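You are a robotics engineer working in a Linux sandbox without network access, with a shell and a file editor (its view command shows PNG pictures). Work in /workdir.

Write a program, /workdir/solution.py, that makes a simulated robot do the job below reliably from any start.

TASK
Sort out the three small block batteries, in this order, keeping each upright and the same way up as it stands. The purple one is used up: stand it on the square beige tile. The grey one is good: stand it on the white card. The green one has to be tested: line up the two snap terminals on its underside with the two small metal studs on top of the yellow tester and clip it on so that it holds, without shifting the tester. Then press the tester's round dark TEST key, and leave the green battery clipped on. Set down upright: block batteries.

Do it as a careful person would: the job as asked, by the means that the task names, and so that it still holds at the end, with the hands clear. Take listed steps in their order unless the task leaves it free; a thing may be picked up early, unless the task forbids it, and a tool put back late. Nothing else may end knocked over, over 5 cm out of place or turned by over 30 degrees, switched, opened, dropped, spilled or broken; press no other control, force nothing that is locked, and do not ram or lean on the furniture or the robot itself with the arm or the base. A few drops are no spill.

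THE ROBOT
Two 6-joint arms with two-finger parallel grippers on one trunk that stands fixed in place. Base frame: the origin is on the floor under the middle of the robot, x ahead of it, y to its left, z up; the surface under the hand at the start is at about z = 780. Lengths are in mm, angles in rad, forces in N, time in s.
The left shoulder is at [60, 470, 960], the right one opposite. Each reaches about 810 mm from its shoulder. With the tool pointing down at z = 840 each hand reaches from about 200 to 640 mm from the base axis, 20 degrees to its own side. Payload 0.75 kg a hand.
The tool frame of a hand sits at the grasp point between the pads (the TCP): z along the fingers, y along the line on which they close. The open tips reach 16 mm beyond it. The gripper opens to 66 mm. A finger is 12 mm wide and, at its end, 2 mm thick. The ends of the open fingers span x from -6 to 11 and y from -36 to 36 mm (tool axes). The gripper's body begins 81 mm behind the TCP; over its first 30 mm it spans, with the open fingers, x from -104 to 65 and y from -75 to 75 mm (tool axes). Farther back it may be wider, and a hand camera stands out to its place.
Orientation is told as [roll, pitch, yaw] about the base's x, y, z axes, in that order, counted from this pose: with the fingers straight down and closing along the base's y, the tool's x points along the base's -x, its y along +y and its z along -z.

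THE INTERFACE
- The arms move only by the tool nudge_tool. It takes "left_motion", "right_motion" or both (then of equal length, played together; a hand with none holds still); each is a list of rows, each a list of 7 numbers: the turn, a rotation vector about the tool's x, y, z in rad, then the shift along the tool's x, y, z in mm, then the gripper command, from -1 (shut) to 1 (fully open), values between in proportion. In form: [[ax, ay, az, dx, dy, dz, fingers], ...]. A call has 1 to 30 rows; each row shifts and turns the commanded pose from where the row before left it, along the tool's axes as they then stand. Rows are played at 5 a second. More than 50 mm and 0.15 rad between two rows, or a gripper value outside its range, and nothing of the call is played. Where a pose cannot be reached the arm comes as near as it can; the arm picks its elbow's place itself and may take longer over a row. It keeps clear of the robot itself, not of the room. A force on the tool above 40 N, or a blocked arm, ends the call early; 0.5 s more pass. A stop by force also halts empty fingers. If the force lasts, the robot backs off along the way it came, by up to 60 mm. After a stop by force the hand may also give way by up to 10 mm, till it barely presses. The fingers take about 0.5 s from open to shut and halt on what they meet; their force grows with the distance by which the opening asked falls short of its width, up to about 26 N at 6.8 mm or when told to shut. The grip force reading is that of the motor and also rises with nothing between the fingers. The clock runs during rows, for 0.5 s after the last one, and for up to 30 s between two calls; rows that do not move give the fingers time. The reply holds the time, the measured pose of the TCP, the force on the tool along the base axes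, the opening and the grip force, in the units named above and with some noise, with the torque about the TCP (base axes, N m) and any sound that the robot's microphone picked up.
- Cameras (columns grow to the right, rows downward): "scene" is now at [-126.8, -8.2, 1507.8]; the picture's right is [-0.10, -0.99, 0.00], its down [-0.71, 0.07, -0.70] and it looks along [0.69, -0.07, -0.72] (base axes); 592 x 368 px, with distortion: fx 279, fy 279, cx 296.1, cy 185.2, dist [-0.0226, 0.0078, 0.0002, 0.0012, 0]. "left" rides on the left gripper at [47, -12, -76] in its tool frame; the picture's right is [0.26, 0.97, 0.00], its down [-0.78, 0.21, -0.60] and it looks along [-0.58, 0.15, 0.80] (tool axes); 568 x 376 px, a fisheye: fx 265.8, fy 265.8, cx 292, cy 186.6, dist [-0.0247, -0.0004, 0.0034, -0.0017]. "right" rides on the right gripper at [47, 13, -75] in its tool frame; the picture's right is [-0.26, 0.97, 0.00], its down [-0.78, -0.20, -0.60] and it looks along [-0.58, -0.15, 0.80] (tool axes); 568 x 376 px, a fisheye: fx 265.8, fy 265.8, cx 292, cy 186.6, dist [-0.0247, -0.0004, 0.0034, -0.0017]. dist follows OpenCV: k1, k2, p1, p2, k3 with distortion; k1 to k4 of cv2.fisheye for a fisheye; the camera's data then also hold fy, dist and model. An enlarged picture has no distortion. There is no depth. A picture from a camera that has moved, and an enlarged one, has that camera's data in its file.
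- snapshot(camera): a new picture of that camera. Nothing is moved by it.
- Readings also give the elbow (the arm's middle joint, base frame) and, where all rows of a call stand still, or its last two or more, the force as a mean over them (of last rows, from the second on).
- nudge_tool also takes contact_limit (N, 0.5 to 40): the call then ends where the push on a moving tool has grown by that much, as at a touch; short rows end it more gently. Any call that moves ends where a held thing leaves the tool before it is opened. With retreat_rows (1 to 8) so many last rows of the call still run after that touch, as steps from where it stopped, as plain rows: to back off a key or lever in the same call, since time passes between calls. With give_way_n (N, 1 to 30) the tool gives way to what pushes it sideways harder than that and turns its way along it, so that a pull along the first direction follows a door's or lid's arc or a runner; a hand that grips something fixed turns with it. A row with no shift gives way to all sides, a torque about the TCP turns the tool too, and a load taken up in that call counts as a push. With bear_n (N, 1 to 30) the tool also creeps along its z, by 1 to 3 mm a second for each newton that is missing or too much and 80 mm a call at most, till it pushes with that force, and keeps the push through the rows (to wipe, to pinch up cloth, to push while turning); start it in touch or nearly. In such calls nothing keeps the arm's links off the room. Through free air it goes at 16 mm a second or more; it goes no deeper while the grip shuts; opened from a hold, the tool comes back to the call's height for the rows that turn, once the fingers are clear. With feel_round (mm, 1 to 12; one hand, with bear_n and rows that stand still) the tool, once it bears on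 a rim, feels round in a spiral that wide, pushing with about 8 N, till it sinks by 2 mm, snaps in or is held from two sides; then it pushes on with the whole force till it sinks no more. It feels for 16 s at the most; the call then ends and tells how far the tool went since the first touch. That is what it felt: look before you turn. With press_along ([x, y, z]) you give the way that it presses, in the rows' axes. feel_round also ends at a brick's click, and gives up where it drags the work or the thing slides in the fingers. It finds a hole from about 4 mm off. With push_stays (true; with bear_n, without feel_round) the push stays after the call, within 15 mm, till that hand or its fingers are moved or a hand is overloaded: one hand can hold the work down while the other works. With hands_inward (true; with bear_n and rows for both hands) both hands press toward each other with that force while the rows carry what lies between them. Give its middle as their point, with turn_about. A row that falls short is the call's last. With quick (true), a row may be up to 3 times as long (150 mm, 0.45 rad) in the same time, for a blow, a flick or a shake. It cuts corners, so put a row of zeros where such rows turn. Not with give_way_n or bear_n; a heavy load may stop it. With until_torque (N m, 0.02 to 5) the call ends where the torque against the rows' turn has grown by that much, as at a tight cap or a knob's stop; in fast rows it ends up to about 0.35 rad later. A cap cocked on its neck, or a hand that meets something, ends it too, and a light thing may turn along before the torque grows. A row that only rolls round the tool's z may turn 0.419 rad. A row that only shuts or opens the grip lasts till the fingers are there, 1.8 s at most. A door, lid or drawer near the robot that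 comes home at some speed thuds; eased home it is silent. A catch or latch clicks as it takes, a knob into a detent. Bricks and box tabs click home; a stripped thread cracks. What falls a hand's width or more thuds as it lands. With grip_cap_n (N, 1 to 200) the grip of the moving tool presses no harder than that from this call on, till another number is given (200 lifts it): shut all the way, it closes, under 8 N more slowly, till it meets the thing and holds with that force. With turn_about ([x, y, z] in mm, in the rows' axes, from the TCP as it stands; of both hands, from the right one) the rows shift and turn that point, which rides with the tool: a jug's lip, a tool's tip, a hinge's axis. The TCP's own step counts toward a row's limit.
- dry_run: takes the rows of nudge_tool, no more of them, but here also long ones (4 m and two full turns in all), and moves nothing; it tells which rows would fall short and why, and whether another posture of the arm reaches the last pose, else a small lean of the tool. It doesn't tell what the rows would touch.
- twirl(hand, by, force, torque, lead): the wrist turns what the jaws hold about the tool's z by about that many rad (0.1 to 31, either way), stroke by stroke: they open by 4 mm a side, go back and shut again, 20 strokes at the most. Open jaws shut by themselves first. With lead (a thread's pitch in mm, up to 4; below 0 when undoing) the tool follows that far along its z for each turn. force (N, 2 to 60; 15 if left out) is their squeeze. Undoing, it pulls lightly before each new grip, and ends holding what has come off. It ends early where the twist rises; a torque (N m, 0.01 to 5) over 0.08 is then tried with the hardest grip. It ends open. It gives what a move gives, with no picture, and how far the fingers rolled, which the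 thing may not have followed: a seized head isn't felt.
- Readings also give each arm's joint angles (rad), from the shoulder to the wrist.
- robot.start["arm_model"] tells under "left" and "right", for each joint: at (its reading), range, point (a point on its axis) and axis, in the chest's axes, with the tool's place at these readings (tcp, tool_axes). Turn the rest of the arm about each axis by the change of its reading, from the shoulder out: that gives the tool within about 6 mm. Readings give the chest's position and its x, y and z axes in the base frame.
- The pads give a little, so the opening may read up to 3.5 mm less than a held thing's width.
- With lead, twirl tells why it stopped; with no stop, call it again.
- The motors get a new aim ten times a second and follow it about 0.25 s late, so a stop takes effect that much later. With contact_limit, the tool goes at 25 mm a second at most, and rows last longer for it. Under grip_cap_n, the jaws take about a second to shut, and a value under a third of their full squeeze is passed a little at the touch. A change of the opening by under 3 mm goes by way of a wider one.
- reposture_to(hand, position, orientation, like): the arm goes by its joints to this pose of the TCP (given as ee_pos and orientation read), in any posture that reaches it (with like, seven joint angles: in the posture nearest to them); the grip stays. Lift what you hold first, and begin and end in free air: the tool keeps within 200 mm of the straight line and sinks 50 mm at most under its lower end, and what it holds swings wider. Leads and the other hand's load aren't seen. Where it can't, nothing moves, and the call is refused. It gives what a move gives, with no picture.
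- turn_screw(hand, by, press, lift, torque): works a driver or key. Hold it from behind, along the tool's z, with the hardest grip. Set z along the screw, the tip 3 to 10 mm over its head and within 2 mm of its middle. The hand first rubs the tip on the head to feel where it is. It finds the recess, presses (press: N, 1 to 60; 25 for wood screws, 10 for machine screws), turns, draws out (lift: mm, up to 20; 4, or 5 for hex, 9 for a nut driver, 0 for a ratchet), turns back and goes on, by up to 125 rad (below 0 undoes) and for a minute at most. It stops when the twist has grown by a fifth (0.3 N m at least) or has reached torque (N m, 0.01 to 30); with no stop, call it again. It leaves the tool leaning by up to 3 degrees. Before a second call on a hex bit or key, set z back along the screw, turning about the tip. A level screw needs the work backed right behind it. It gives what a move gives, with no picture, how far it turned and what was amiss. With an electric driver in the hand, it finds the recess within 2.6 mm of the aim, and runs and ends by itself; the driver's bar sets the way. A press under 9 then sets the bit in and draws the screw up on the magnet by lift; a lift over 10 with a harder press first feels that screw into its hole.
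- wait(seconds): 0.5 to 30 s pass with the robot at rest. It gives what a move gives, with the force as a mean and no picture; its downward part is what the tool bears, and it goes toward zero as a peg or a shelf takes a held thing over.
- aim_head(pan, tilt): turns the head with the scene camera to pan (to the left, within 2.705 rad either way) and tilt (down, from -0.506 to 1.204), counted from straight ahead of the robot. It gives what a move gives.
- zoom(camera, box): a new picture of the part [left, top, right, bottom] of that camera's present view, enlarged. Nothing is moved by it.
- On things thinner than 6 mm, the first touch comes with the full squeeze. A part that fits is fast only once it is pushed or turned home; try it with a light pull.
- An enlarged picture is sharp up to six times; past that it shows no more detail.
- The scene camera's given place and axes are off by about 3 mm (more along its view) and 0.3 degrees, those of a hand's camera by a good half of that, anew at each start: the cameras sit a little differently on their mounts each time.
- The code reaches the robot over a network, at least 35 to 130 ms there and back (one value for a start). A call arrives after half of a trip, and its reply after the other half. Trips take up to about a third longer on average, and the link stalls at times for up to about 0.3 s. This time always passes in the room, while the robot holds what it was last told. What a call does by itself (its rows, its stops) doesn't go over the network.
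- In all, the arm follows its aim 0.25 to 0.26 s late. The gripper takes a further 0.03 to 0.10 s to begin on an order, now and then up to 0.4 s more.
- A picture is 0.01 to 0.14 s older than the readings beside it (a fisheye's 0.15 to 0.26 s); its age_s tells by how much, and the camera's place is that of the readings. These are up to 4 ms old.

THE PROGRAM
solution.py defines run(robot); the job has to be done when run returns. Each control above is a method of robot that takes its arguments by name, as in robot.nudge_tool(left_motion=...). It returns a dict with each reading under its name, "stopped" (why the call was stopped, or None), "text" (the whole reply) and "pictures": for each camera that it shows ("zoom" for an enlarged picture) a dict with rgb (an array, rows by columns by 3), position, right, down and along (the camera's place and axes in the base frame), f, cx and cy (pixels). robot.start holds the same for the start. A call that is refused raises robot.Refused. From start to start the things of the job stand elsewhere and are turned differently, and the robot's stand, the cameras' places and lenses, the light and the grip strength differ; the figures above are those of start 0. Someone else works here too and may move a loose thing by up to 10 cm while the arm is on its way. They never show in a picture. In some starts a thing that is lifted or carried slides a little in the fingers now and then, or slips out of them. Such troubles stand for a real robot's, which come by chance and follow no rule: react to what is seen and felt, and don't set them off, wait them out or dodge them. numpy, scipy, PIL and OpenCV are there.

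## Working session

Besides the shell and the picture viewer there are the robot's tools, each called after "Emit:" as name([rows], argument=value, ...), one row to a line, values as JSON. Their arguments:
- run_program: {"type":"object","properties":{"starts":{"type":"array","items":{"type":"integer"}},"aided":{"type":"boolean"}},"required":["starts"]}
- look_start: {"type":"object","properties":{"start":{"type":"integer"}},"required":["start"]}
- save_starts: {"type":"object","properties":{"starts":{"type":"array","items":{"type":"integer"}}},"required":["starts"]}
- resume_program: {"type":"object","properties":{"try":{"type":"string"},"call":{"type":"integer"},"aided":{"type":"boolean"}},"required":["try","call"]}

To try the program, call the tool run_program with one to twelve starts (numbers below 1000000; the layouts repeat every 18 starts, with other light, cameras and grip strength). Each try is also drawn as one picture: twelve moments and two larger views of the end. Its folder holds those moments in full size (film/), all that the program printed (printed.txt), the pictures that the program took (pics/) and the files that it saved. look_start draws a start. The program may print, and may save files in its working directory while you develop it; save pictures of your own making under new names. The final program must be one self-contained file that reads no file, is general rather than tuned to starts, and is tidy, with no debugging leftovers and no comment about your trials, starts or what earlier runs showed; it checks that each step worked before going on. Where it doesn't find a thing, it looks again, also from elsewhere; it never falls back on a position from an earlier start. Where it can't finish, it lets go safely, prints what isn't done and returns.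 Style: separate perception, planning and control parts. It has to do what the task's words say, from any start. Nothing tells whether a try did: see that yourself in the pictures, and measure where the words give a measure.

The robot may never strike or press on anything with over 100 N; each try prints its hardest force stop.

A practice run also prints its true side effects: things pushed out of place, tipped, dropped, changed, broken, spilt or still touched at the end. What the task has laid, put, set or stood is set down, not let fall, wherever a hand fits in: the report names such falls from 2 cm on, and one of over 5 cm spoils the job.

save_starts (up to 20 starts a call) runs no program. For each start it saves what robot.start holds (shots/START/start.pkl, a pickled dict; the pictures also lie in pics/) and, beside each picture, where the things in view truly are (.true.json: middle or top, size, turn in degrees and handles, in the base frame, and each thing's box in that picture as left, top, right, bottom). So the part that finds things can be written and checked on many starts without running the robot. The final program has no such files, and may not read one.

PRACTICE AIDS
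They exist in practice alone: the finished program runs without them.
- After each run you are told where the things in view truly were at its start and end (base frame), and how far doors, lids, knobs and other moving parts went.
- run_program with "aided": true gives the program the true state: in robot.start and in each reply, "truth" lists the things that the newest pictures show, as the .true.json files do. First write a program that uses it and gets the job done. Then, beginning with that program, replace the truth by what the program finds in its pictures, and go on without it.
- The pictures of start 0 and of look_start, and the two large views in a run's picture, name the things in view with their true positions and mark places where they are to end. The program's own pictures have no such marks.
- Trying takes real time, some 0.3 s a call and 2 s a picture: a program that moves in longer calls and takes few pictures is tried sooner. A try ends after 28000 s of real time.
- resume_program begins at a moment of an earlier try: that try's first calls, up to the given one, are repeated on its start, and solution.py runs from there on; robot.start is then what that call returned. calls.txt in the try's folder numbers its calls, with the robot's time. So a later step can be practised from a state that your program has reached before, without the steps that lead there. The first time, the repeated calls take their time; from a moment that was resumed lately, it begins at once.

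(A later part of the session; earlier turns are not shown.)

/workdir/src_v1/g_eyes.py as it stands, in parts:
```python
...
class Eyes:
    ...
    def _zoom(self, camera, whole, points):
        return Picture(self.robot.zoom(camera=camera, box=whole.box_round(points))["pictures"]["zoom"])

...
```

Emit:
run_program(starts=[80,81,82,83,84,85,86,87,88,89,90,91])

```text
start 80: the program ran to its end; ended at 235 s after 186 calls; force stops 0; side effects: none; picture: runs/025_start80/film.png
truly, at the start (base frame, mm): purple block battery middle [470.0, 43.0, 803.0], turned -139.0 degrees; ceramic tile middle [455.0, 253.0, 784.0], turned -9.0 degrees; grey block battery middle [484.0, -301.0, 803.0], turned 36.0 degrees; job card middle [394.0, -314.0, 780.0], turned -43.0 degrees; fuse and battery tester middle [411.0, -88.0, 795.0], turned 104.0 degrees; test key middle [384.0, -72.0, 806.0], slid to -0.0 (shut 0.0, open 2.0); green block battery middle [510.0, -210.0, 803.0], turned -180.0 degrees; sleeved earth link middle [651.0, 13.0, 783.0], turned -161.0 degrees; spare heat sink middle [630.0, 210.0, 791.0], turned -90.0 degrees; tuner board middle [670.0, 96.0, 786.0], turned -180.0 degrees; thermal paste tin middle [615.0, 295.0, 789.0], turned -180.0 degrees; solder reel middle [744.0, -10.0, 813.0], turned -180.0 degrees
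truly, at the end (base frame, mm): purple block battery middle [456.0, 252.0, 811.0], turned -120.0 degrees; ceramic tile middle [455.0, 253.0, 784.0], turned -9.0 degrees; grey block battery middle [394.0, -313.0, 804.0], turned 40.0 degrees; job card middle [394.0, -314.0, 780.0], turned -43.0 degrees; fuse and battery tester middle [411.0, -88.0, 795.0], turned 103.0 degrees; test key middle [385.0, -71.0, 806.0], slid to -0.0 (shut 0.0, open 2.0); bass speaker box middle [660.0, -688.0, 814.0], turned 180.0 degrees; button board middle [680.0, 580.0, 786.0], turned -163.0 degrees; cord cover plate middle [722.0, -516.0, 818.0], turned 164.0 degrees; paste spreader middle [650.0, 380.0, 784.0], turned 156.0 degrees
truly, parts that move: test key slides from 0 (shut) to 2 (open) mm: -0 at the start, -0 to 1.5 on the way, -0 at the end; board holder jaw slides from 0 (shut) to 22 (open) mm: -0 at the start, -0 to -0 on the way, -0 at the end
The job is done.

start 81: the program ran to its end; ended at 226 s after 197 calls; force stops 0; side effects: none; picture: runs/025_start81/film.png
truly, at the start (base frame, mm): purple block battery middle [502.0, 93.0, 803.0], turned -107.0 degrees; ceramic tile middle [348.0, 135.0, 784.0], turned 164.0 degrees; grey block battery middle [436.0, -382.0, 803.0], turned 84.0 degrees; job card middle [291.0, -432.0, 780.0], turned -22.0 degrees; fuse and battery tester middle [444.0, -54.0, 795.0], turned -50.0 degrees; green block battery middle [460.0, -210.0, 803.0], turned 180.0 degrees; sleeved earth link middle [601.0, 13.0, 783.0], turned -161.0 degrees; spare heat sink middle [580.0, 210.0, 791.0], turned -90.0 degrees; tuner board middle [620.0, 96.0, 786.0], turned 180.0 degrees; thermal paste tin middle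 [565.0, 295.0, 789.0], turned 180.0 degrees; relay board middle [630.0, -290.0, 788.0], turned 166.0 degrees; solder reel middle [694.0, -10.0, 813.0], turned 180.0 degrees
truly, at the end (base frame, mm): purple block battery middle [349.0, 133.0, 811.0], turned -140.0 degrees; ceramic tile middle [348.0, 135.0, 784.0], turned 164.0 degrees; grey block battery middle [292.0, -431.0, 804.0], turned 100.0 degrees; job card middle [291.0, -432.0, 780.0], turned -22.0 degrees; fuse and battery tester middle [444.0, -54.0, 795.0], turned -50.0 degrees; test key middle [475.0, -57.0, 806.0], slid to -0.0 (shut 0.0, open 2.0); bass speaker box middle [610.0, -688.0, 814.0], turned 180.0 degrees; button board middle [630.0, 580.0, 786.0], turned -163.0 degrees; cord cover plate middle [672.0, -517.0, 818.0], turned 164.0 degrees; paste spreader middle [600.0, 380.0, 784.0], turned 156.0 degrees; ink pad middle [690.0, 680.0, 785.0], turned -167.0 degrees; thermal paste tin middle [565.0, 295.0, 789.0], turned 180.0 degrees; mains connector middle [703.0, -468.0, 808.0], turned 180.0 degrees
truly, parts that move: test key slides from 0 (shut) to 2 (open) mm: -0 at the start, -0 to 1.5 on the way, -0 at the end; board holder jaw slides from 0 (shut) to 22 (open) mm: -0 at the start, -0 to -0 on the way, -0 at the end
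The job is done.

start 82: the program ran to its end; ended at 231 s after 195 calls; force stops 0; side effects: none; picture: runs/025_start82/film.png
truly, at the start (base frame, mm): purple block battery middle [290.0, 60.0, 803.0], turned 169.0 degrees; ceramic tile middle [339.0, 257.0, 784.0], turned -23.0 degrees; grey block battery middle [451.0, -336.0, 803.0], turned 84.0 degrees; job card middle [359.0, -342.0, 780.0], turned -64.0 degrees; fuse and battery tester middle [421.0, -31.0, 795.0], turned 51.0 degrees; test key middle [418.0, 0.0, 806.0], slid to -0.0 (shut 0.0, open 2.0); green block battery middle [410.0, -210.0, 803.0], turned 180.0 degrees; spare 2 A fuse middle [510.0, -205.0, 783.0], turned 144.0 degrees; spare 5 A fuse middle [550.0, -205.0, 783.0], turned -160.0 degrees; sleeved earth link middle [551.0, 13.0, 783.0], turned -161.0 degrees; relay board middle [580.0, -290.0, 788.0], turned 166.0 degrees; spare heat sink middle [530.0, 210.0, 791.0], turned -90.0 degrees; tuner board middle [570.0, 96.0, 786.0], turned 180.0 degrees; thermal paste tin middle [515.0, 295.0, 789.0], turned 180.0 degrees; solder reel middle [644.0, -10.0, 813.0], turned 180.0 degrees
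truly, at the end (base frame, mm): purple block battery middle [341.0, 256.0, 811.0], turned -140.0 degrees; ceramic tile middle [339.0, 257.0, 784.0], turned -23.0 degrees; grey block battery middle [360.0, -342.0, 804.0], turned 80.0 degrees; job card middle [359.0, -342.0, 780.0], turned -64.0 degrees; fuse and battery tester middle [421.0, -31.0, 795.0], turned 51.0 degrees; test key middle [418.0, 0.0, 806.0], slid to -0.0 (shut 0.0, open 2.0); bass speaker box middle [560.0, -688.0, 814.0], turned 180.0 degrees; button board middle [580.0, 580.0, 786.0], turned -163.0 degrees; cord cover plate middle [622.0, -517.0, 818.0], turned 164.0 degrees; paste spreader middle [550.0, 380.0, 784.0], turned 156.0 degrees; ink pad middle [640.0, 680.0, 785.0], turned -167.0 degrees; mains connector middle [653.0, -468.0, 808.0], turned 180.0 degrees; thermal paste tin middle [515.0, 295.0, 789.0], turned 180.0 degrees
truly, parts that move: test key slides from 0 (shut) to 2 (open) mm: -0 at the start, -0 to 1.5 on the way, -0 at the end; board holder jaw slides from 0 (shut) to 22 (open) mm: -0 at the start, -0 to -0 on the way, -0 at the end
The job is done.

start 83: the program ran to its end; ended at 287 s after 257 calls; force stops 0; side effects: none; picture: runs/025_start83/film.png
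truly, at the start (base frame, mm): purple block battery middle [417.0, 172.0, 803.0], turned 9.0 degrees; ceramic tile middle [399.0, 269.0, 784.0], turned 122.0 degrees; grey block battery middle [476.0, -214.0, 803.0], turned 33.0 degrees; job card middle [308.0, -254.0, 780.0], turned 103.0 degrees; fuse and battery tester middle [358.0, -20.0, 795.0], turned 73.0 degrees; test key middle [343.0, 7.0, 806.0], slid to -0.0 (shut 0.0, open 2.0); green block battery middle [460.0, -160.0, 803.0], turned 180.0 degrees; spare heat sink middle [580.0, 260.0, 791.0], turned -90.0 degrees; sleeved earth link middle [601.0, 63.0, 783.0], turned -161.0 degrees; tuner board middle [620.0, 146.0, 786.0], turned 180.0 degrees; thermal paste tin middle [565.0, 345.0, 789.0], turned 180.0 degrees; relay board middle [630.0, -240.0, 788.0], turned 166.0 degrees
truly, at the end (base frame, mm): purple block battery middle [400.0, 269.0, 811.0], turned 60.0 degrees; ceramic tile middle [399.0, 269.0, 784.0], turned 122.0 degrees; grey block battery middle [308.0, -254.0, 804.0], turned -40.0 degrees; job card middle [308.0, -254.0, 780.0], turned 103.0 degrees; fuse and battery tester middle [358.0, -20.0, 795.0], turned 73.0 degrees; test key middle [343.0, 7.0, 806.0], slid to -0.0 (shut 0.0, open 2.0); bass speaker box middle [610.0, -638.0, 814.0], turned 180.0 degrees; button board middle [630.0, 630.0, 786.0], turned -163.0 degrees; paste spreader middle [600.0, 430.0, 784.0], turned 156.0 degrees; thermal paste tin middle [565.0, 345.0, 789.0], turned 180.0 degrees; cord cover plate middle [672.0, -467.0, 818.0], turned 164.0 degrees; ink pad middle [690.0, 730.0, 785.0], turned -167.0 degrees
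truly, parts that move: test key slides from 0 (shut) to 2 (open) mm: -0 at the start, -0 to 1.5 on the way, -0 at the end; board holder jaw slides from 0 (shut) to 22 (open) mm: -0 at the start, -0 to -0 on the way, -0 at the end
Trouble: the green battery has slid too far in the fingers.
The job is done.

start 84: the program ran to its end; ended at 238 s after 200 calls; force stops 0; side effects: none; picture: runs/025_start84/film.png
truly, at the start (base frame, mm): purple block battery middle [442.0, 225.0, 803.0], turned 70.0 degrees; ceramic tile middle [338.0, 298.0, 784.0], turned 67.0 degrees; grey block battery middle [423.0, -254.0, 803.0], turned -102.0 degrees; job card middle [352.0, -345.0, 780.0], turned 132.0 degrees; fuse and battery tester middle [370.0, 25.0, 795.0], turned 86.0 degrees; test key middle [349.0, 48.0, 806.0], slid to -0.0 (shut 0.0, open 2.0); sleeved earth link middle [601.0, 63.0, 783.0], turned -161.0 degrees; green block battery middle [460.0, -160.0, 803.0], turned -180.0 degrees; spare heat sink middle [580.0, 260.0, 791.0], turned -90.0 degrees; tuner board middle [620.0, 146.0, 786.0], turned -180.0 degrees; thermal paste tin middle [565.0, 345.0, 789.0], turned -180.0 degrees; solder reel middle [694.0, 40.0, 813.0], turned -180.0 degrees; brass wool pot middle [710.0, -50.0, 800.0], turned -180.0 degrees
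truly, at the end (base frame, mm): purple block battery middle [339.0, 296.0, 811.0], turned 60.0 degrees; ceramic tile middle [338.0, 298.0, 784.0], turned 67.0 degrees; grey block battery middle [352.0, -344.0, 804.0], turned -80.0 degrees; job card middle [352.0, -345.0, 780.0], turned 132.0 degrees; fuse and battery tester middle [370.0, 25.0, 795.0], turned 86.0 degrees; test key middle [350.0, 48.0, 806.0], slid to -0.0 (shut 0.0, open 2.0); bass speaker box middle [610.0, -638.0, 814.0], turned 180.0 degrees; button board middle [630.0, 630.0, 786.0], turned -163.0 degrees; cord cover plate middle [672.0, -466.0, 818.0], turned 164.0 degrees; paste spreader middle [600.0, 430.0, 784.0], turned 156.0 degrees; thermal paste tin middle [565.0, 345.0, 789.0], turned -180.0 degrees; flux brush middle [405.0, -989.0, 786.0], turned 180.0 degrees; ink pad middle [690.0, 730.0, 785.0], turned -167.0 degrees
truly, parts that move: test key slides from 0 (shut) to 2 (open) mm: -0 at the start, -0 to 1.5 on the way, -0 at the end; board holder jaw slides from 0 (shut) to 22 (open) mm: -0 at the start, -0 to -0 on the way, -0 at the end
The job is done.

start 85: the program ran to its end; ended at 251 s after 202 calls; force stops 0; side effects: none; picture: runs/025_start85/film.png
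truly, at the start (base frame, mm): purple block battery middle [498.0, 119.0, 803.0], turned 56.0 degrees; ceramic tile middle [348.0, 208.0, 784.0], turned -81.0 degrees; grey block battery middle [508.0, -167.0, 803.0], turned 60.0 degrees; job card middle [423.0, -290.0, 780.0], turned 17.0 degrees; fuse and battery tester middle [379.0, -89.0, 795.0], turned -113.0 degrees; test key middle [391.0, -118.0, 806.0], slid to -0.0 (shut 0.0, open 2.0); green block battery middle [460.0, -210.0, 803.0], turned 180.0 degrees; spare 2 A fuse middle [560.0, -205.0, 783.0], turned 144.0 degrees; spare 5 A fuse middle [600.0, -205.0, 783.0], turned -160.0 degrees; spare heat sink middle [580.0, 210.0, 791.0], turned -90.0 degrees; sleeved earth link middle [601.0, 13.0, 783.0], turned -161.0 degrees; thermal paste tin middle [565.0, 295.0, 789.0], turned 180.0 degrees; relay board middle [630.0, -290.0, 788.0], turned 166.0 degrees; tuner board middle [620.0, 96.0, 786.0], turned 180.0 degrees; brass wool pot middle [710.0, -100.0, 800.0], turned 180.0 degrees; paste spreader middle [600.0, 380.0, 784.0], turned 156.0 degrees
truly, at the end (base frame, mm): purple block battery middle [349.0, 207.0, 811.0], turned 80.0 degrees; ceramic tile middle [348.0, 208.0, 784.0], turned -81.0 degrees; grey block battery middle [423.0, -290.0, 804.0], turned 40.0 degrees; job card middle [423.0, -290.0, 780.0], turned 17.0 degrees; fuse and battery tester middle [379.0, -89.0, 795.0], turned -113.0 degrees; test key middle [391.0, -118.0, 806.0], slid to -0.0 (shut 0.0, open 2.0); bass speaker box middle [610.0, -688.0, 814.0], turned 180.0 degrees; button board middle [630.0, 580.0, 786.0], turned -163.0 degrees; cord cover plate middle [672.0, -517.0, 818.0], turned 164.0 degrees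; paste spreader middle [600.0, 380.0, 784.0], turned 156.0 degrees; ink pad middle [690.0, 680.0, 785.0], turned -167.0 degrees; speaker lead plug middle [554.0, -894.0, 810.0], turned 180.0 degrees; thermal paste tin middle [565.0, 295.0, 789.0], turned 180.0 degrees
truly, parts that move: test key slides from 0 (shut) to 2 (open) mm: -0 at the start, -0 to 1.5 on the way, -0 at the end; board holder jaw slides from 0 (shut) to 22 (open) mm: -0 at the start, -0 to -0 on the way, -0 at the end
The job is done.

start 86: the program ran to its end; ended at 244 s after 203 calls; force stops 0; side effects: none; picture: runs/025_start86/film.png
truly, at the start (base frame, mm): purple block battery middle [393.0, 78.0, 803.0], turned 19.0 degrees; ceramic tile middle [409.0, 221.0, 784.0], turned 55.0 degrees; grey block battery middle [462.0, -199.0, 803.0], turned 85.0 degrees; job card middle [454.0, -284.0, 780.0], turned 42.0 degrees; fuse and battery tester middle [472.0, -38.0, 795.0], turned -58.0 degrees; test key middle [502.0, -45.0, 806.0], slid to -0.0 (shut 0.0, open 2.0); green block battery middle [460.0, -160.0, 803.0], turned 180.0 degrees; sleeved earth link middle [601.0, 63.0, 783.0], turned -161.0 degrees; spare heat sink middle [580.0, 260.0, 791.0], turned -90.0 degrees; tuner board middle [620.0, 146.0, 786.0], turned 180.0 degrees; thermal paste tin middle [565.0, 345.0, 789.0], turned 180.0 degrees; solder reel middle [694.0, 40.0, 813.0], turned 180.0 degrees; spare 5 A fuse middle [600.0, -155.0, 783.0], turned -160.0 degrees; brass wool pot middle [710.0, -50.0, 800.0], turned 180.0 degrees
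truly, at the end (base frame, mm): purple block battery middle [410.0, 220.0, 811.0], turned 40.0 degrees; ceramic tile middle [409.0, 221.0, 784.0], turned 55.0 degrees; grey block battery middle [454.0, -285.0, 804.0], turned 40.0 degrees; job card middle [454.0, -284.0, 780.0], turned 42.0 degrees; fuse and battery tester middle [472.0, -38.0, 795.0], turned -58.0 degrees; test key middle [503.0, -45.0, 806.0], slid to -0.0 (shut 0.0, open 2.0); bass speaker box middle [610.0, -638.0, 814.0], turned 180.0 degrees; button board middle [630.0, 630.0, 786.0], turned -163.0 degrees; paste spreader middle [600.0, 430.0, 784.0], turned 156.0 degrees; cord cover plate middle [672.0, -467.0, 818.0], turned 164.0 degrees; thermal paste tin middle [565.0, 345.0, 789.0], turned 180.0 degrees; sleeved mains lead middle [688.0, -445.0, 826.0]; ink pad middle [690.0, 730.0, 785.0], turned -167.0 degrees; flux brush middle [405.0, -990.0, 786.0], turned 180.0 degrees
truly, parts that move: test key slides from 0 (shut) to 2 (open) mm: -0 at the start, -0 to 1.5 on the way, -0 at the end; board holder jaw slides from 0 (shut) to 22 (open) mm: -0 at the start, -0 to -0 on the way, -0 at the end
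The job is done.

start 87: the program ran to its end; ended at 237 s after 199 calls; force stops 0; side effects: none; picture: runs/025_start87/film.png
truly, at the start (base frame, mm): purple block battery middle [507.0, 53.0, 803.0], turned -161.0 degrees; ceramic tile middle [442.0, 239.0, 784.0], turned 112.0 degrees; grey block battery middle [390.0, -288.0, 803.0], turned -45.0 degrees; job card middle [384.0, -468.0, 780.0], turned 170.0 degrees; fuse and battery tester middle [427.0, -99.0, 795.0], turned 94.0 degrees; test key middle [404.0, -79.0, 806.0], slid to -0.0 (shut 0.0, open 2.0); green block battery middle [460.0, -210.0, 803.0], turned 180.0 degrees; sleeved earth link middle [601.0, 13.0, 783.0], turned -161.0 degrees; spare heat sink middle [580.0, 210.0, 791.0], turned -90.0 degrees; tuner board middle [620.0, 96.0, 786.0], turned 180.0 degrees; thermal paste tin middle [565.0, 295.0, 789.0], turned 180.0 degrees; solder reel middle [694.0, -10.0, 813.0], turned 180.0 degrees; relay board middle [630.0, -290.0, 788.0], turned 166.0 degrees
truly, at the end (base frame, mm): purple block battery middle [443.0, 238.0, 811.0], turned -140.0 degrees; ceramic tile middle [442.0, 239.0, 784.0], turned 112.0 degrees; grey block battery middle [384.0, -468.0, 804.0], turned -80.0 degrees; job card middle [384.0, -468.0, 780.0], turned 170.0 degrees; fuse and battery tester middle [427.0, -99.0, 795.0], turned 94.0 degrees; test key middle [404.0, -79.0, 806.0], slid to -0.0 (shut 0.0, open 2.0); bass speaker box middle [610.0, -688.0, 814.0], turned 180.0 degrees; button board middle [630.0, 580.0, 786.0], turned -163.0 degrees; cord cover plate middle [672.0, -517.0, 818.0], turned 164.0 degrees; paste spreader middle [600.0, 380.0, 784.0], turned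 156.0 degrees; ink pad middle [690.0, 680.0, 785.0], turned -167.0 degrees; thermal paste tin middle [565.0, 295.0, 789.0], turned 180.0 degrees
truly, parts that move: test key slides from 0 (shut) to 2 (open) mm: -0 at the start, -0 to 1.5 on the way, -0 at the end; board holder jaw slides from 0 (shut) to 22 (open) mm: -0 at the start, -0 to -0 on the way, -0 at the end
The job is done.

start 88: the program ran to its end; ended at 311 s after 268 calls; force stops 0; side effects: none; picture: runs/025_start88/film.png
truly, at the start (base frame, mm): purple block battery middle [389.0, 111.0, 803.0], turned 54.0 degrees; ceramic tile middle [456.0, 293.0, 784.0], turned -167.0 degrees; grey block battery middle [503.0, -289.0, 803.0], turned 109.0 degrees; job card middle [397.0, -410.0, 780.0], turned 41.0 degrees; fuse and battery tester middle [462.0, -62.0, 795.0], turned 36.0 degrees; green block battery middle [460.0, -160.0, 803.0], turned 180.0 degrees; sleeved earth link middle [601.0, 63.0, 783.0], turned -161.0 degrees; spare 2 A fuse middle [560.0, -155.0, 783.0], turned 144.0 degrees; tuner board middle [620.0, 146.0, 786.0], turned 180.0 degrees; spare heat sink middle [580.0, 260.0, 791.0], turned -90.0 degrees; spare 5 A fuse middle [600.0, -155.0, 783.0], turned -160.0 degrees; relay board middle [630.0, -240.0, 788.0], turned 166.0 degrees; solder reel middle [694.0, 40.0, 813.0], turned 180.0 degrees; thermal paste tin middle [565.0, 345.0, 789.0], turned 180.0 degrees; brass wool pot middle [710.0, -50.0, 800.0], turned 180.0 degrees
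truly, at the end (base frame, mm): purple block battery middle [458.0, 292.0, 811.0], turned 60.0 degrees; ceramic tile middle [456.0, 293.0, 784.0], turned -167.0 degrees; grey block battery middle [398.0, -410.0, 804.0], turned 101.0 degrees; job card middle [397.0, -410.0, 780.0], turned 41.0 degrees; fuse and battery tester middle [532.0, -70.0, 795.0], turned 36.0 degrees; test key middle [537.0, -39.0, 806.0], slid to -0.0 (shut 0.0, open 2.0); bass speaker box middle [610.0, -638.0, 814.0], turned 180.0 degrees; button board middle [630.0, 630.0, 786.0], turned -163.0 degrees; cord cover plate middle [672.0, -467.0, 818.0], turned 164.0 degrees; paste spreader middle [600.0, 430.0, 784.0], turned 156.0 degrees; thermal paste tin middle [565.0, 345.0, 789.0], turned 180.0 degrees; ink pad middle [690.0, 730.0, 785.0], turned -167.0 degrees; flux brush middle [405.0, -990.0, 786.0], turned 180.0 degrees
truly, parts that move: test key slides from 0 (shut) to 2 (open) mm: -0 at the start, -0 to 1.5 on the way, -0 at the end; cooling fan rotor turns from 0 (shut) to 360 (open) degrees: -0 at the start, -0 to -0 on the way, -0 at the end; board holder jaw slides from 0 (shut) to 22 (open) mm: -0 at the start, -0 to -0 on the way, -0 at the end
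Trouble: the tester is not where it was.
The job is done.

start 89: the program ran to its end; ended at 244 s after 196 calls; force stops 0; side effects: none; picture: runs/025_start89/film.png
truly, at the start (base frame, mm): purple block battery middle [488.0, 247.0, 803.0], turned 128.0 degrees; ceramic tile middle [382.0, 212.0, 784.0], turned 171.0 degrees; grey block battery middle [414.0, -203.0, 803.0], turned 4.0 degrees; job card middle [372.0, -274.0, 780.0], turned -28.0 degrees; fuse and battery tester middle [453.0, -11.0, 795.0], turned -86.0 degrees; test key middle [477.0, -31.0, 806.0], slid to -0.0 (shut 0.0, open 2.0); green block battery middle [460.0, -110.0, 803.0], turned 180.0 degrees; spare 2 A fuse middle [560.0, -105.0, 783.0], turned 144.0 degrees; sleeved earth link middle [601.0, 113.0, 783.0], turned -161.0 degrees; spare 5 A fuse middle [600.0, -105.0, 783.0], turned -160.0 degrees; tuner board middle [620.0, 196.0, 786.0], turned 180.0 degrees; spare heat sink middle [580.0, 310.0, 791.0], turned -90.0 degrees; relay board middle [630.0, -190.0, 788.0], turned 166.0 degrees; solder reel middle [694.0, 90.0, 813.0], turned 180.0 degrees; brass wool pot middle [710.0, 0.0, 800.0], turned 180.0 degrees; thermal paste tin middle [565.0, 395.0, 789.0], turned 180.0 degrees
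truly, at the end (base frame, mm): purple block battery middle [383.0, 210.0, 811.0], turned 140.0 degrees; ceramic tile middle [382.0, 212.0, 784.0], turned 171.0 degrees; grey block battery middle [373.0, -275.0, 804.0], turned -41.0 degrees; job card middle [372.0, -274.0, 780.0], turned -28.0 degrees; fuse and battery tester middle [453.0, -11.0, 795.0], turned -86.0 degrees; test key middle [477.0, -31.0, 806.0], slid to -0.0 (shut 0.0, open 2.0); bass speaker box middle [610.0, -588.0, 814.0], turned 180.0 degrees; paste spreader middle [600.0, 480.0, 784.0], turned 156.0 degrees; thermal paste tin middle [565.0, 395.0, 789.0], turned 180.0 degrees; button board middle [630.0, 680.0, 786.0], turned -163.0 degrees; flux brush middle [405.0, -940.0, 786.0], turned 180.0 degrees; cord cover plate middle [672.0, -417.0, 818.0], turned 164.0 degrees; spare heat sink middle [580.0, 310.0, 791.0], turned -90.0 degrees; sleeved mains lead middle [688.0, -395.0, 826.0]
truly, parts that move: test key slides from 0 (shut) to 2 (open) mm: -0 at the start, -0 to 1.5 on the way, -0 at the end; board holder jaw slides from 0 (shut) to 22 (open) mm: -0 at the start, -0 to -0 on the way, -0 at the end
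The job is done.

start 90: the program ran to its end; ended at 240 s after 205 calls; force stops 0; side effects: none; picture: runs/025_start90/film.png
truly, at the start (base frame, mm): purple block battery middle [443.0, 288.0, 803.0], turned -97.0 degrees; ceramic tile middle [310.0, 207.0, 784.0], turned 115.0 degrees; grey block battery middle [432.0, -216.0, 803.0], turned -76.0 degrees; job card middle [356.0, -297.0, 780.0], turned 100.0 degrees; fuse and battery tester middle [435.0, -1.0, 795.0], turned 72.0 degrees; test key middle [421.0, 27.0, 806.0], slid to -0.0 (shut 0.0, open 2.0); green block battery middle [460.0, -160.0, 803.0], turned 180.0 degrees; relay board middle [630.0, -240.0, 788.0], turned 166.0 degrees; sleeved earth link middle [601.0, 63.0, 783.0], turned -161.0 degrees; spare heat sink middle [580.0, 260.0, 791.0], turned -90.0 degrees; tuner board middle [620.0, 146.0, 786.0], turned 180.0 degrees; cord cover plate middle [672.0, -467.0, 818.0], turned 164.0 degrees; mains connector middle [703.0, -418.0, 808.0], turned 180.0 degrees; thermal paste tin middle [565.0, 345.0, 789.0], turned 180.0 degrees; board holder jaw middle [770.0, -179.0, 822.0], slid to -0.0 (shut 0.0, open 22.0); brass wool pot middle [710.0, -50.0, 800.0], turned 180.0 degrees
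truly, at the end (base frame, mm): purple block battery middle [310.0, 206.0, 811.0], turned -120.0 degrees; ceramic tile middle [310.0, 207.0, 784.0], turned 115.0 degrees; grey block battery middle [355.0, -298.0, 804.0], turned -59.0 degrees; job card middle [356.0, -297.0, 780.0], turned 100.0 degrees; fuse and battery tester middle [435.0, -1.0, 795.0], turned 72.0 degrees; test key middle [421.0, 27.0, 806.0], slid to -0.0 (shut 0.0, open 2.0); bass speaker box middle [610.0, -638.0, 814.0], turned 180.0 degrees; button board middle [630.0, 630.0, 786.0], turned -163.0 degrees; paste spreader middle [600.0, 430.0, 784.0], turned 156.0 degrees; cord cover plate middle [672.0, -467.0, 818.0], turned 164.0 degrees; thermal paste tin middle [565.0, 345.0, 789.0], turned 180.0 degrees; flux brush middle [405.0, -990.0, 786.0], turned 180.0 degrees
truly, parts that move: test key slides from 0 (shut) to 2 (open) mm: -0 at the start, -0 to 1.5 on the way, -0 at the end; board holder jaw slides from 0 (shut) to 22 (open) mm: -0 at the start, -0 to -0 on the way, -0 at the end
The job is done.

start 91: the program ran to its end; ended at 225 s after 187 calls; force stops 0; side effects: none; picture: runs/025_start91/film.png
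truly, at the start (base frame, mm): purple block battery middle [340.0, 185.0, 803.0], turned -52.0 degrees; ceramic tile middle [391.0, 300.0, 784.0], turned -42.0 degrees; grey block battery middle [328.0, -145.0, 803.0], turned 67.0 degrees; job card middle [304.0, -257.0, 780.0], turned -130.0 degrees; fuse and battery tester middle [397.0, -3.0, 795.0], turned 163.0 degrees; test key middle [370.0, -18.0, 806.0], slid to -0.0 (shut 0.0, open 2.0); green block battery middle [410.0, -110.0, 803.0], turned 180.0 degrees; spare 2 A fuse middle [510.0, -105.0, 783.0], turned 144.0 degrees; spare 5 A fuse middle [550.0, -105.0, 783.0], turned -160.0 degrees; relay board middle [580.0, -190.0, 788.0], turned 166.0 degrees; sleeved earth link middle [551.0, 113.0, 783.0], turned -161.0 degrees; spare heat sink middle [530.0, 310.0, 791.0], turned -90.0 degrees; tuner board middle [570.0, 196.0, 786.0], turned 180.0 degrees; brass wool pot middle [660.0, 0.0, 800.0], turned 180.0 degrees; board holder jaw middle [720.0, -129.0, 822.0], slid to -0.0 (shut 0.0, open 22.0); mains connector middle [653.0, -368.0, 808.0], turned 180.0 degrees
truly, at the end (base frame, mm): purple block battery middle [390.0, 299.0, 811.0], turned -40.0 degrees; ceramic tile middle [391.0, 300.0, 784.0], turned -42.0 degrees; grey block battery middle [304.0, -256.0, 804.0], turned 40.0 degrees; job card middle [304.0, -257.0, 780.0], turned -130.0 degrees; fuse and battery tester middle [397.0, -3.0, 795.0], turned 163.0 degrees; test key middle [370.0, -17.0, 806.0], slid to -0.0 (shut 0.0, open 2.0); bass speaker box middle [560.0, -588.0, 814.0], turned 180.0 degrees; paste spreader middle [550.0, 480.0, 784.0], turned 156.0 degrees; button board middle [580.0, 680.0, 786.0], turned -163.0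 degrees; thermal paste tin middle [515.0, 395.0, 789.0], turned 180.0 degrees; cord cover plate middle [622.0, -417.0, 818.0], turned 164.0 degrees; sleeved mains lead middle [638.0, -395.0, 826.0]; flux brush middle [355.0, -940.0, 786.0], turned 180.0 degrees; spare heat sink middle [530.0, 310.0, 791.0], turned -90.0 degrees; backlight strip middle [655.0, 430.0, 787.0], turned 180.0 degrees; ink pad middle [640.0, 780.0, 785.0], turned -167.0 degrees
truly, parts that move: test key slides from 0 (shut) to 2 (open) mm: -0 at the start, -0 to 1.5 on the way, -0 at the end; board holder jaw slides from 0 (shut) to 22 (open) mm: -0 at the start, -0 to -0 on the way, -0 at the end
The job is done.
```

```bash
cd /workdir && cmp solution.py final_v3.py && cmp solution.py runs/025_start91/solution.py && echo "solution.py is the tested file"; grep -nE "LOG|open\(|pickle|truth|start [0-9]" solution.py; python3 - <<'E'
from PIL import Image, ImageDraw
import glob, numpy as np
W=Image.new('RGB',(6*300,6*190))
for k,s in enumerate(range(80,92)):
    fs=sorted(glob.glob(f'runs/025_start{s}/pics/*_zoom.png'),key=lambda f:int(f.split('/')[-1].split('_')[0]))[-3:]
    for j,f in enumerate(fs):
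        im=Image.open(f).convert('RGB').resize((298,188));ImageDraw.Draw(im).text((3,3),str(s),fill=(255,0,0))
        W.paste(im,(((k%2)*3+j)*300,(k//2)*190))
W.save('pics/m.png')
W=Image.new('RGB',(4*420,4*270))
for r,s in enumerate((83,88)):
    for i,f in enumerate(sorted(glob.glob(f'runs/025_start{s}/film/*.png'))[4:12]):
        im=Image.open(f).convert('RGB');w,h=im.size;im=im.crop((int(.2*w),int(.15*h),int(.8*w),int(.75*h))).resize((418,268))
        ImageDraw.Draw(im).text((3,3),f'{s} '+f.split('/')[-1],fill=(255,255,0));W.paste(im,((i%4)*420,(2*r+i//4)*270))
W.save('pics/m2.png')
E
```

```text
solution.py is the tested file
```

View /workdir/pics/m.png

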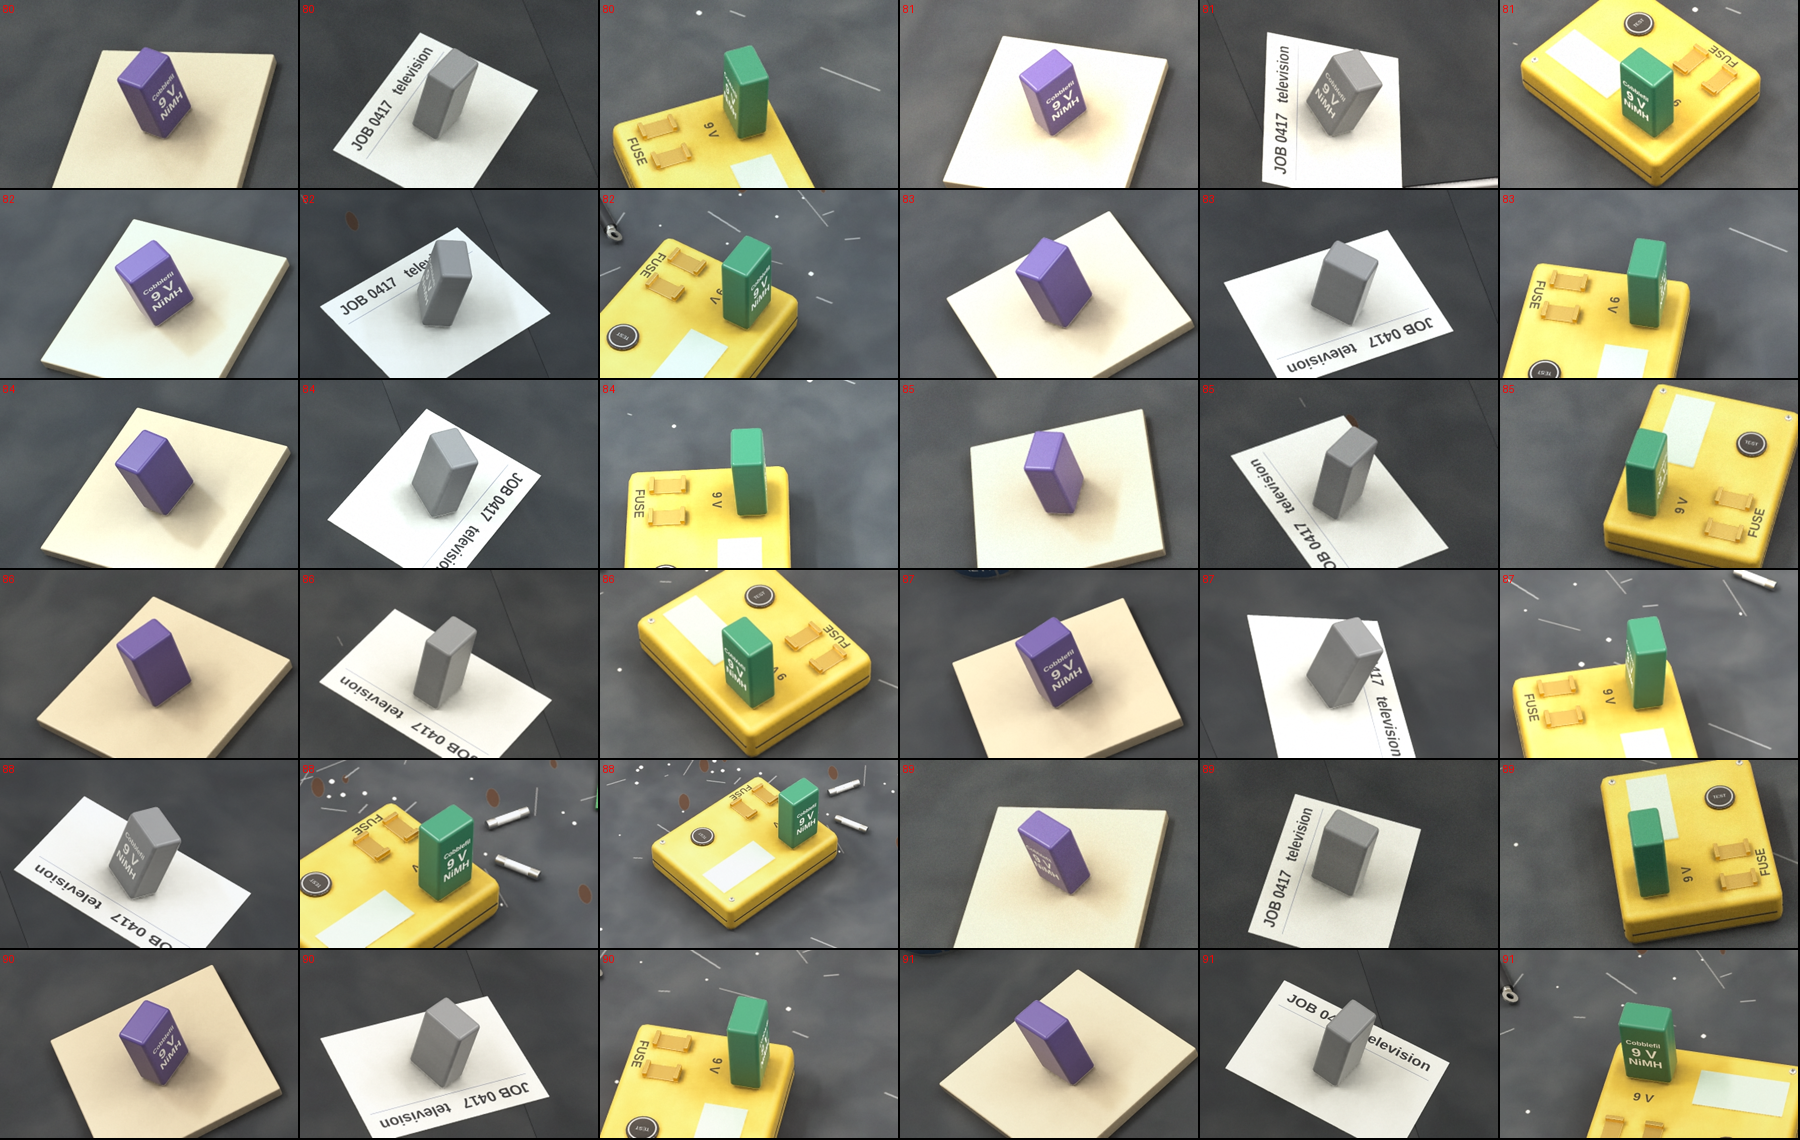

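View /workdir/pics/m2.png

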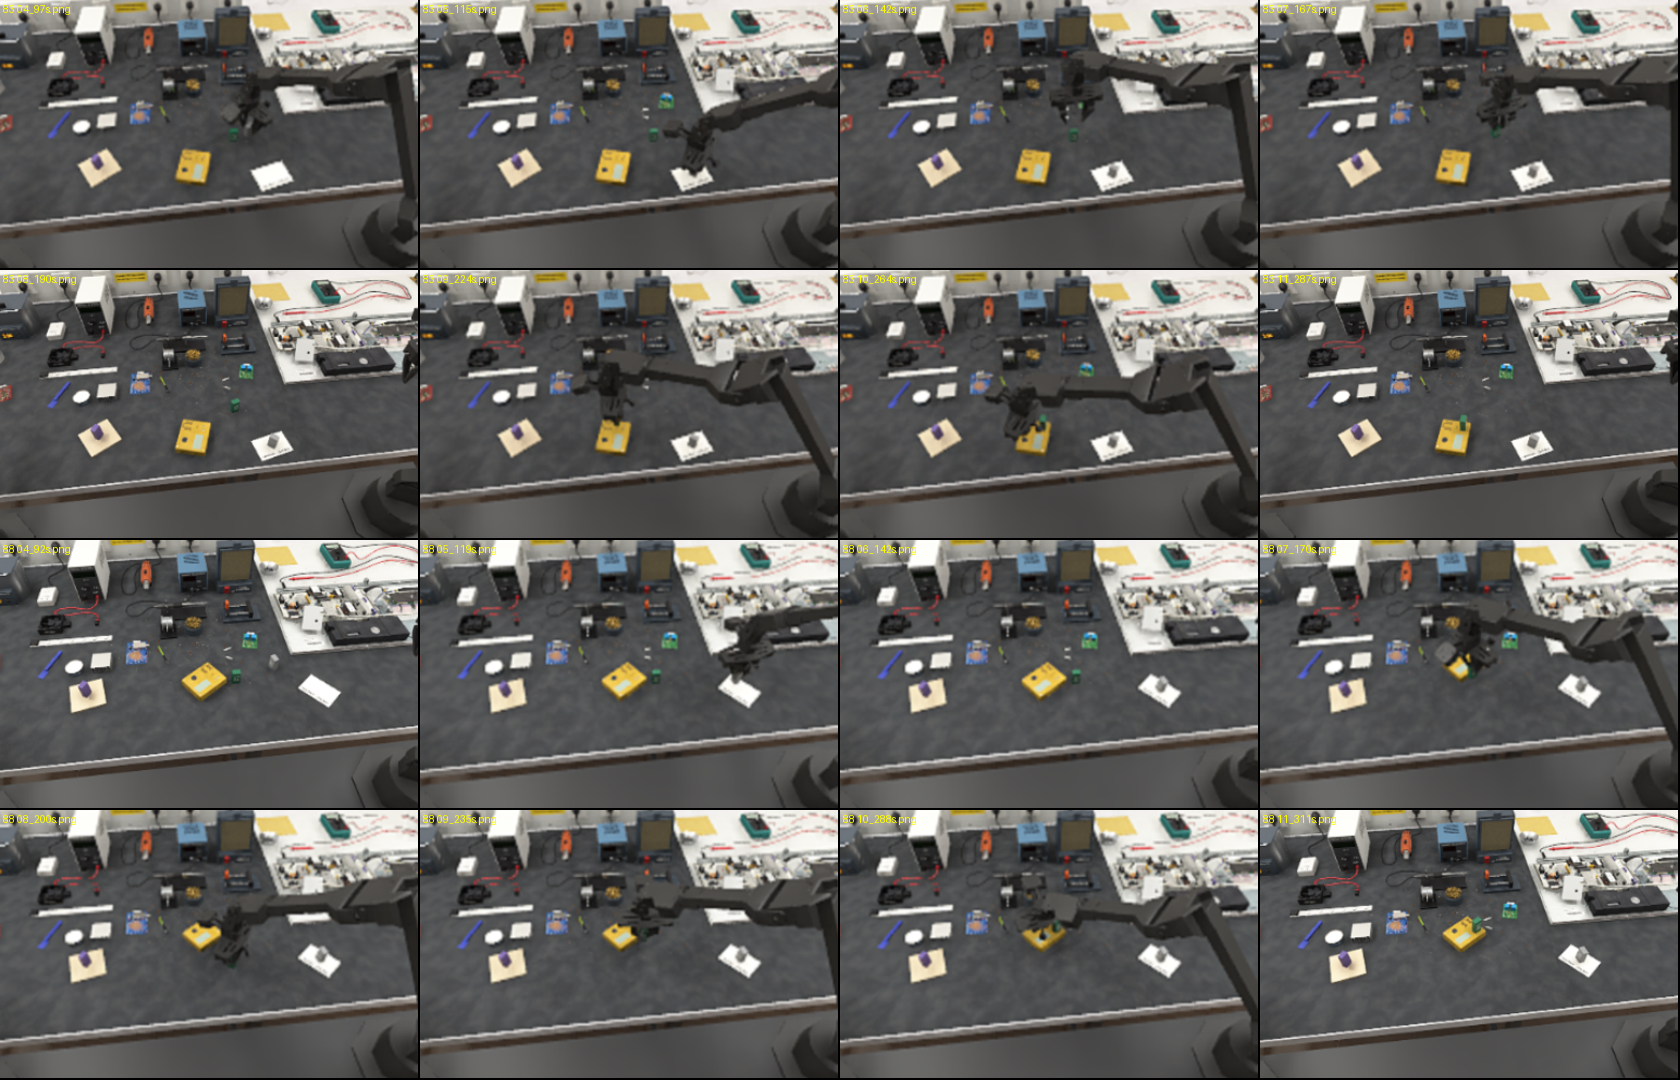

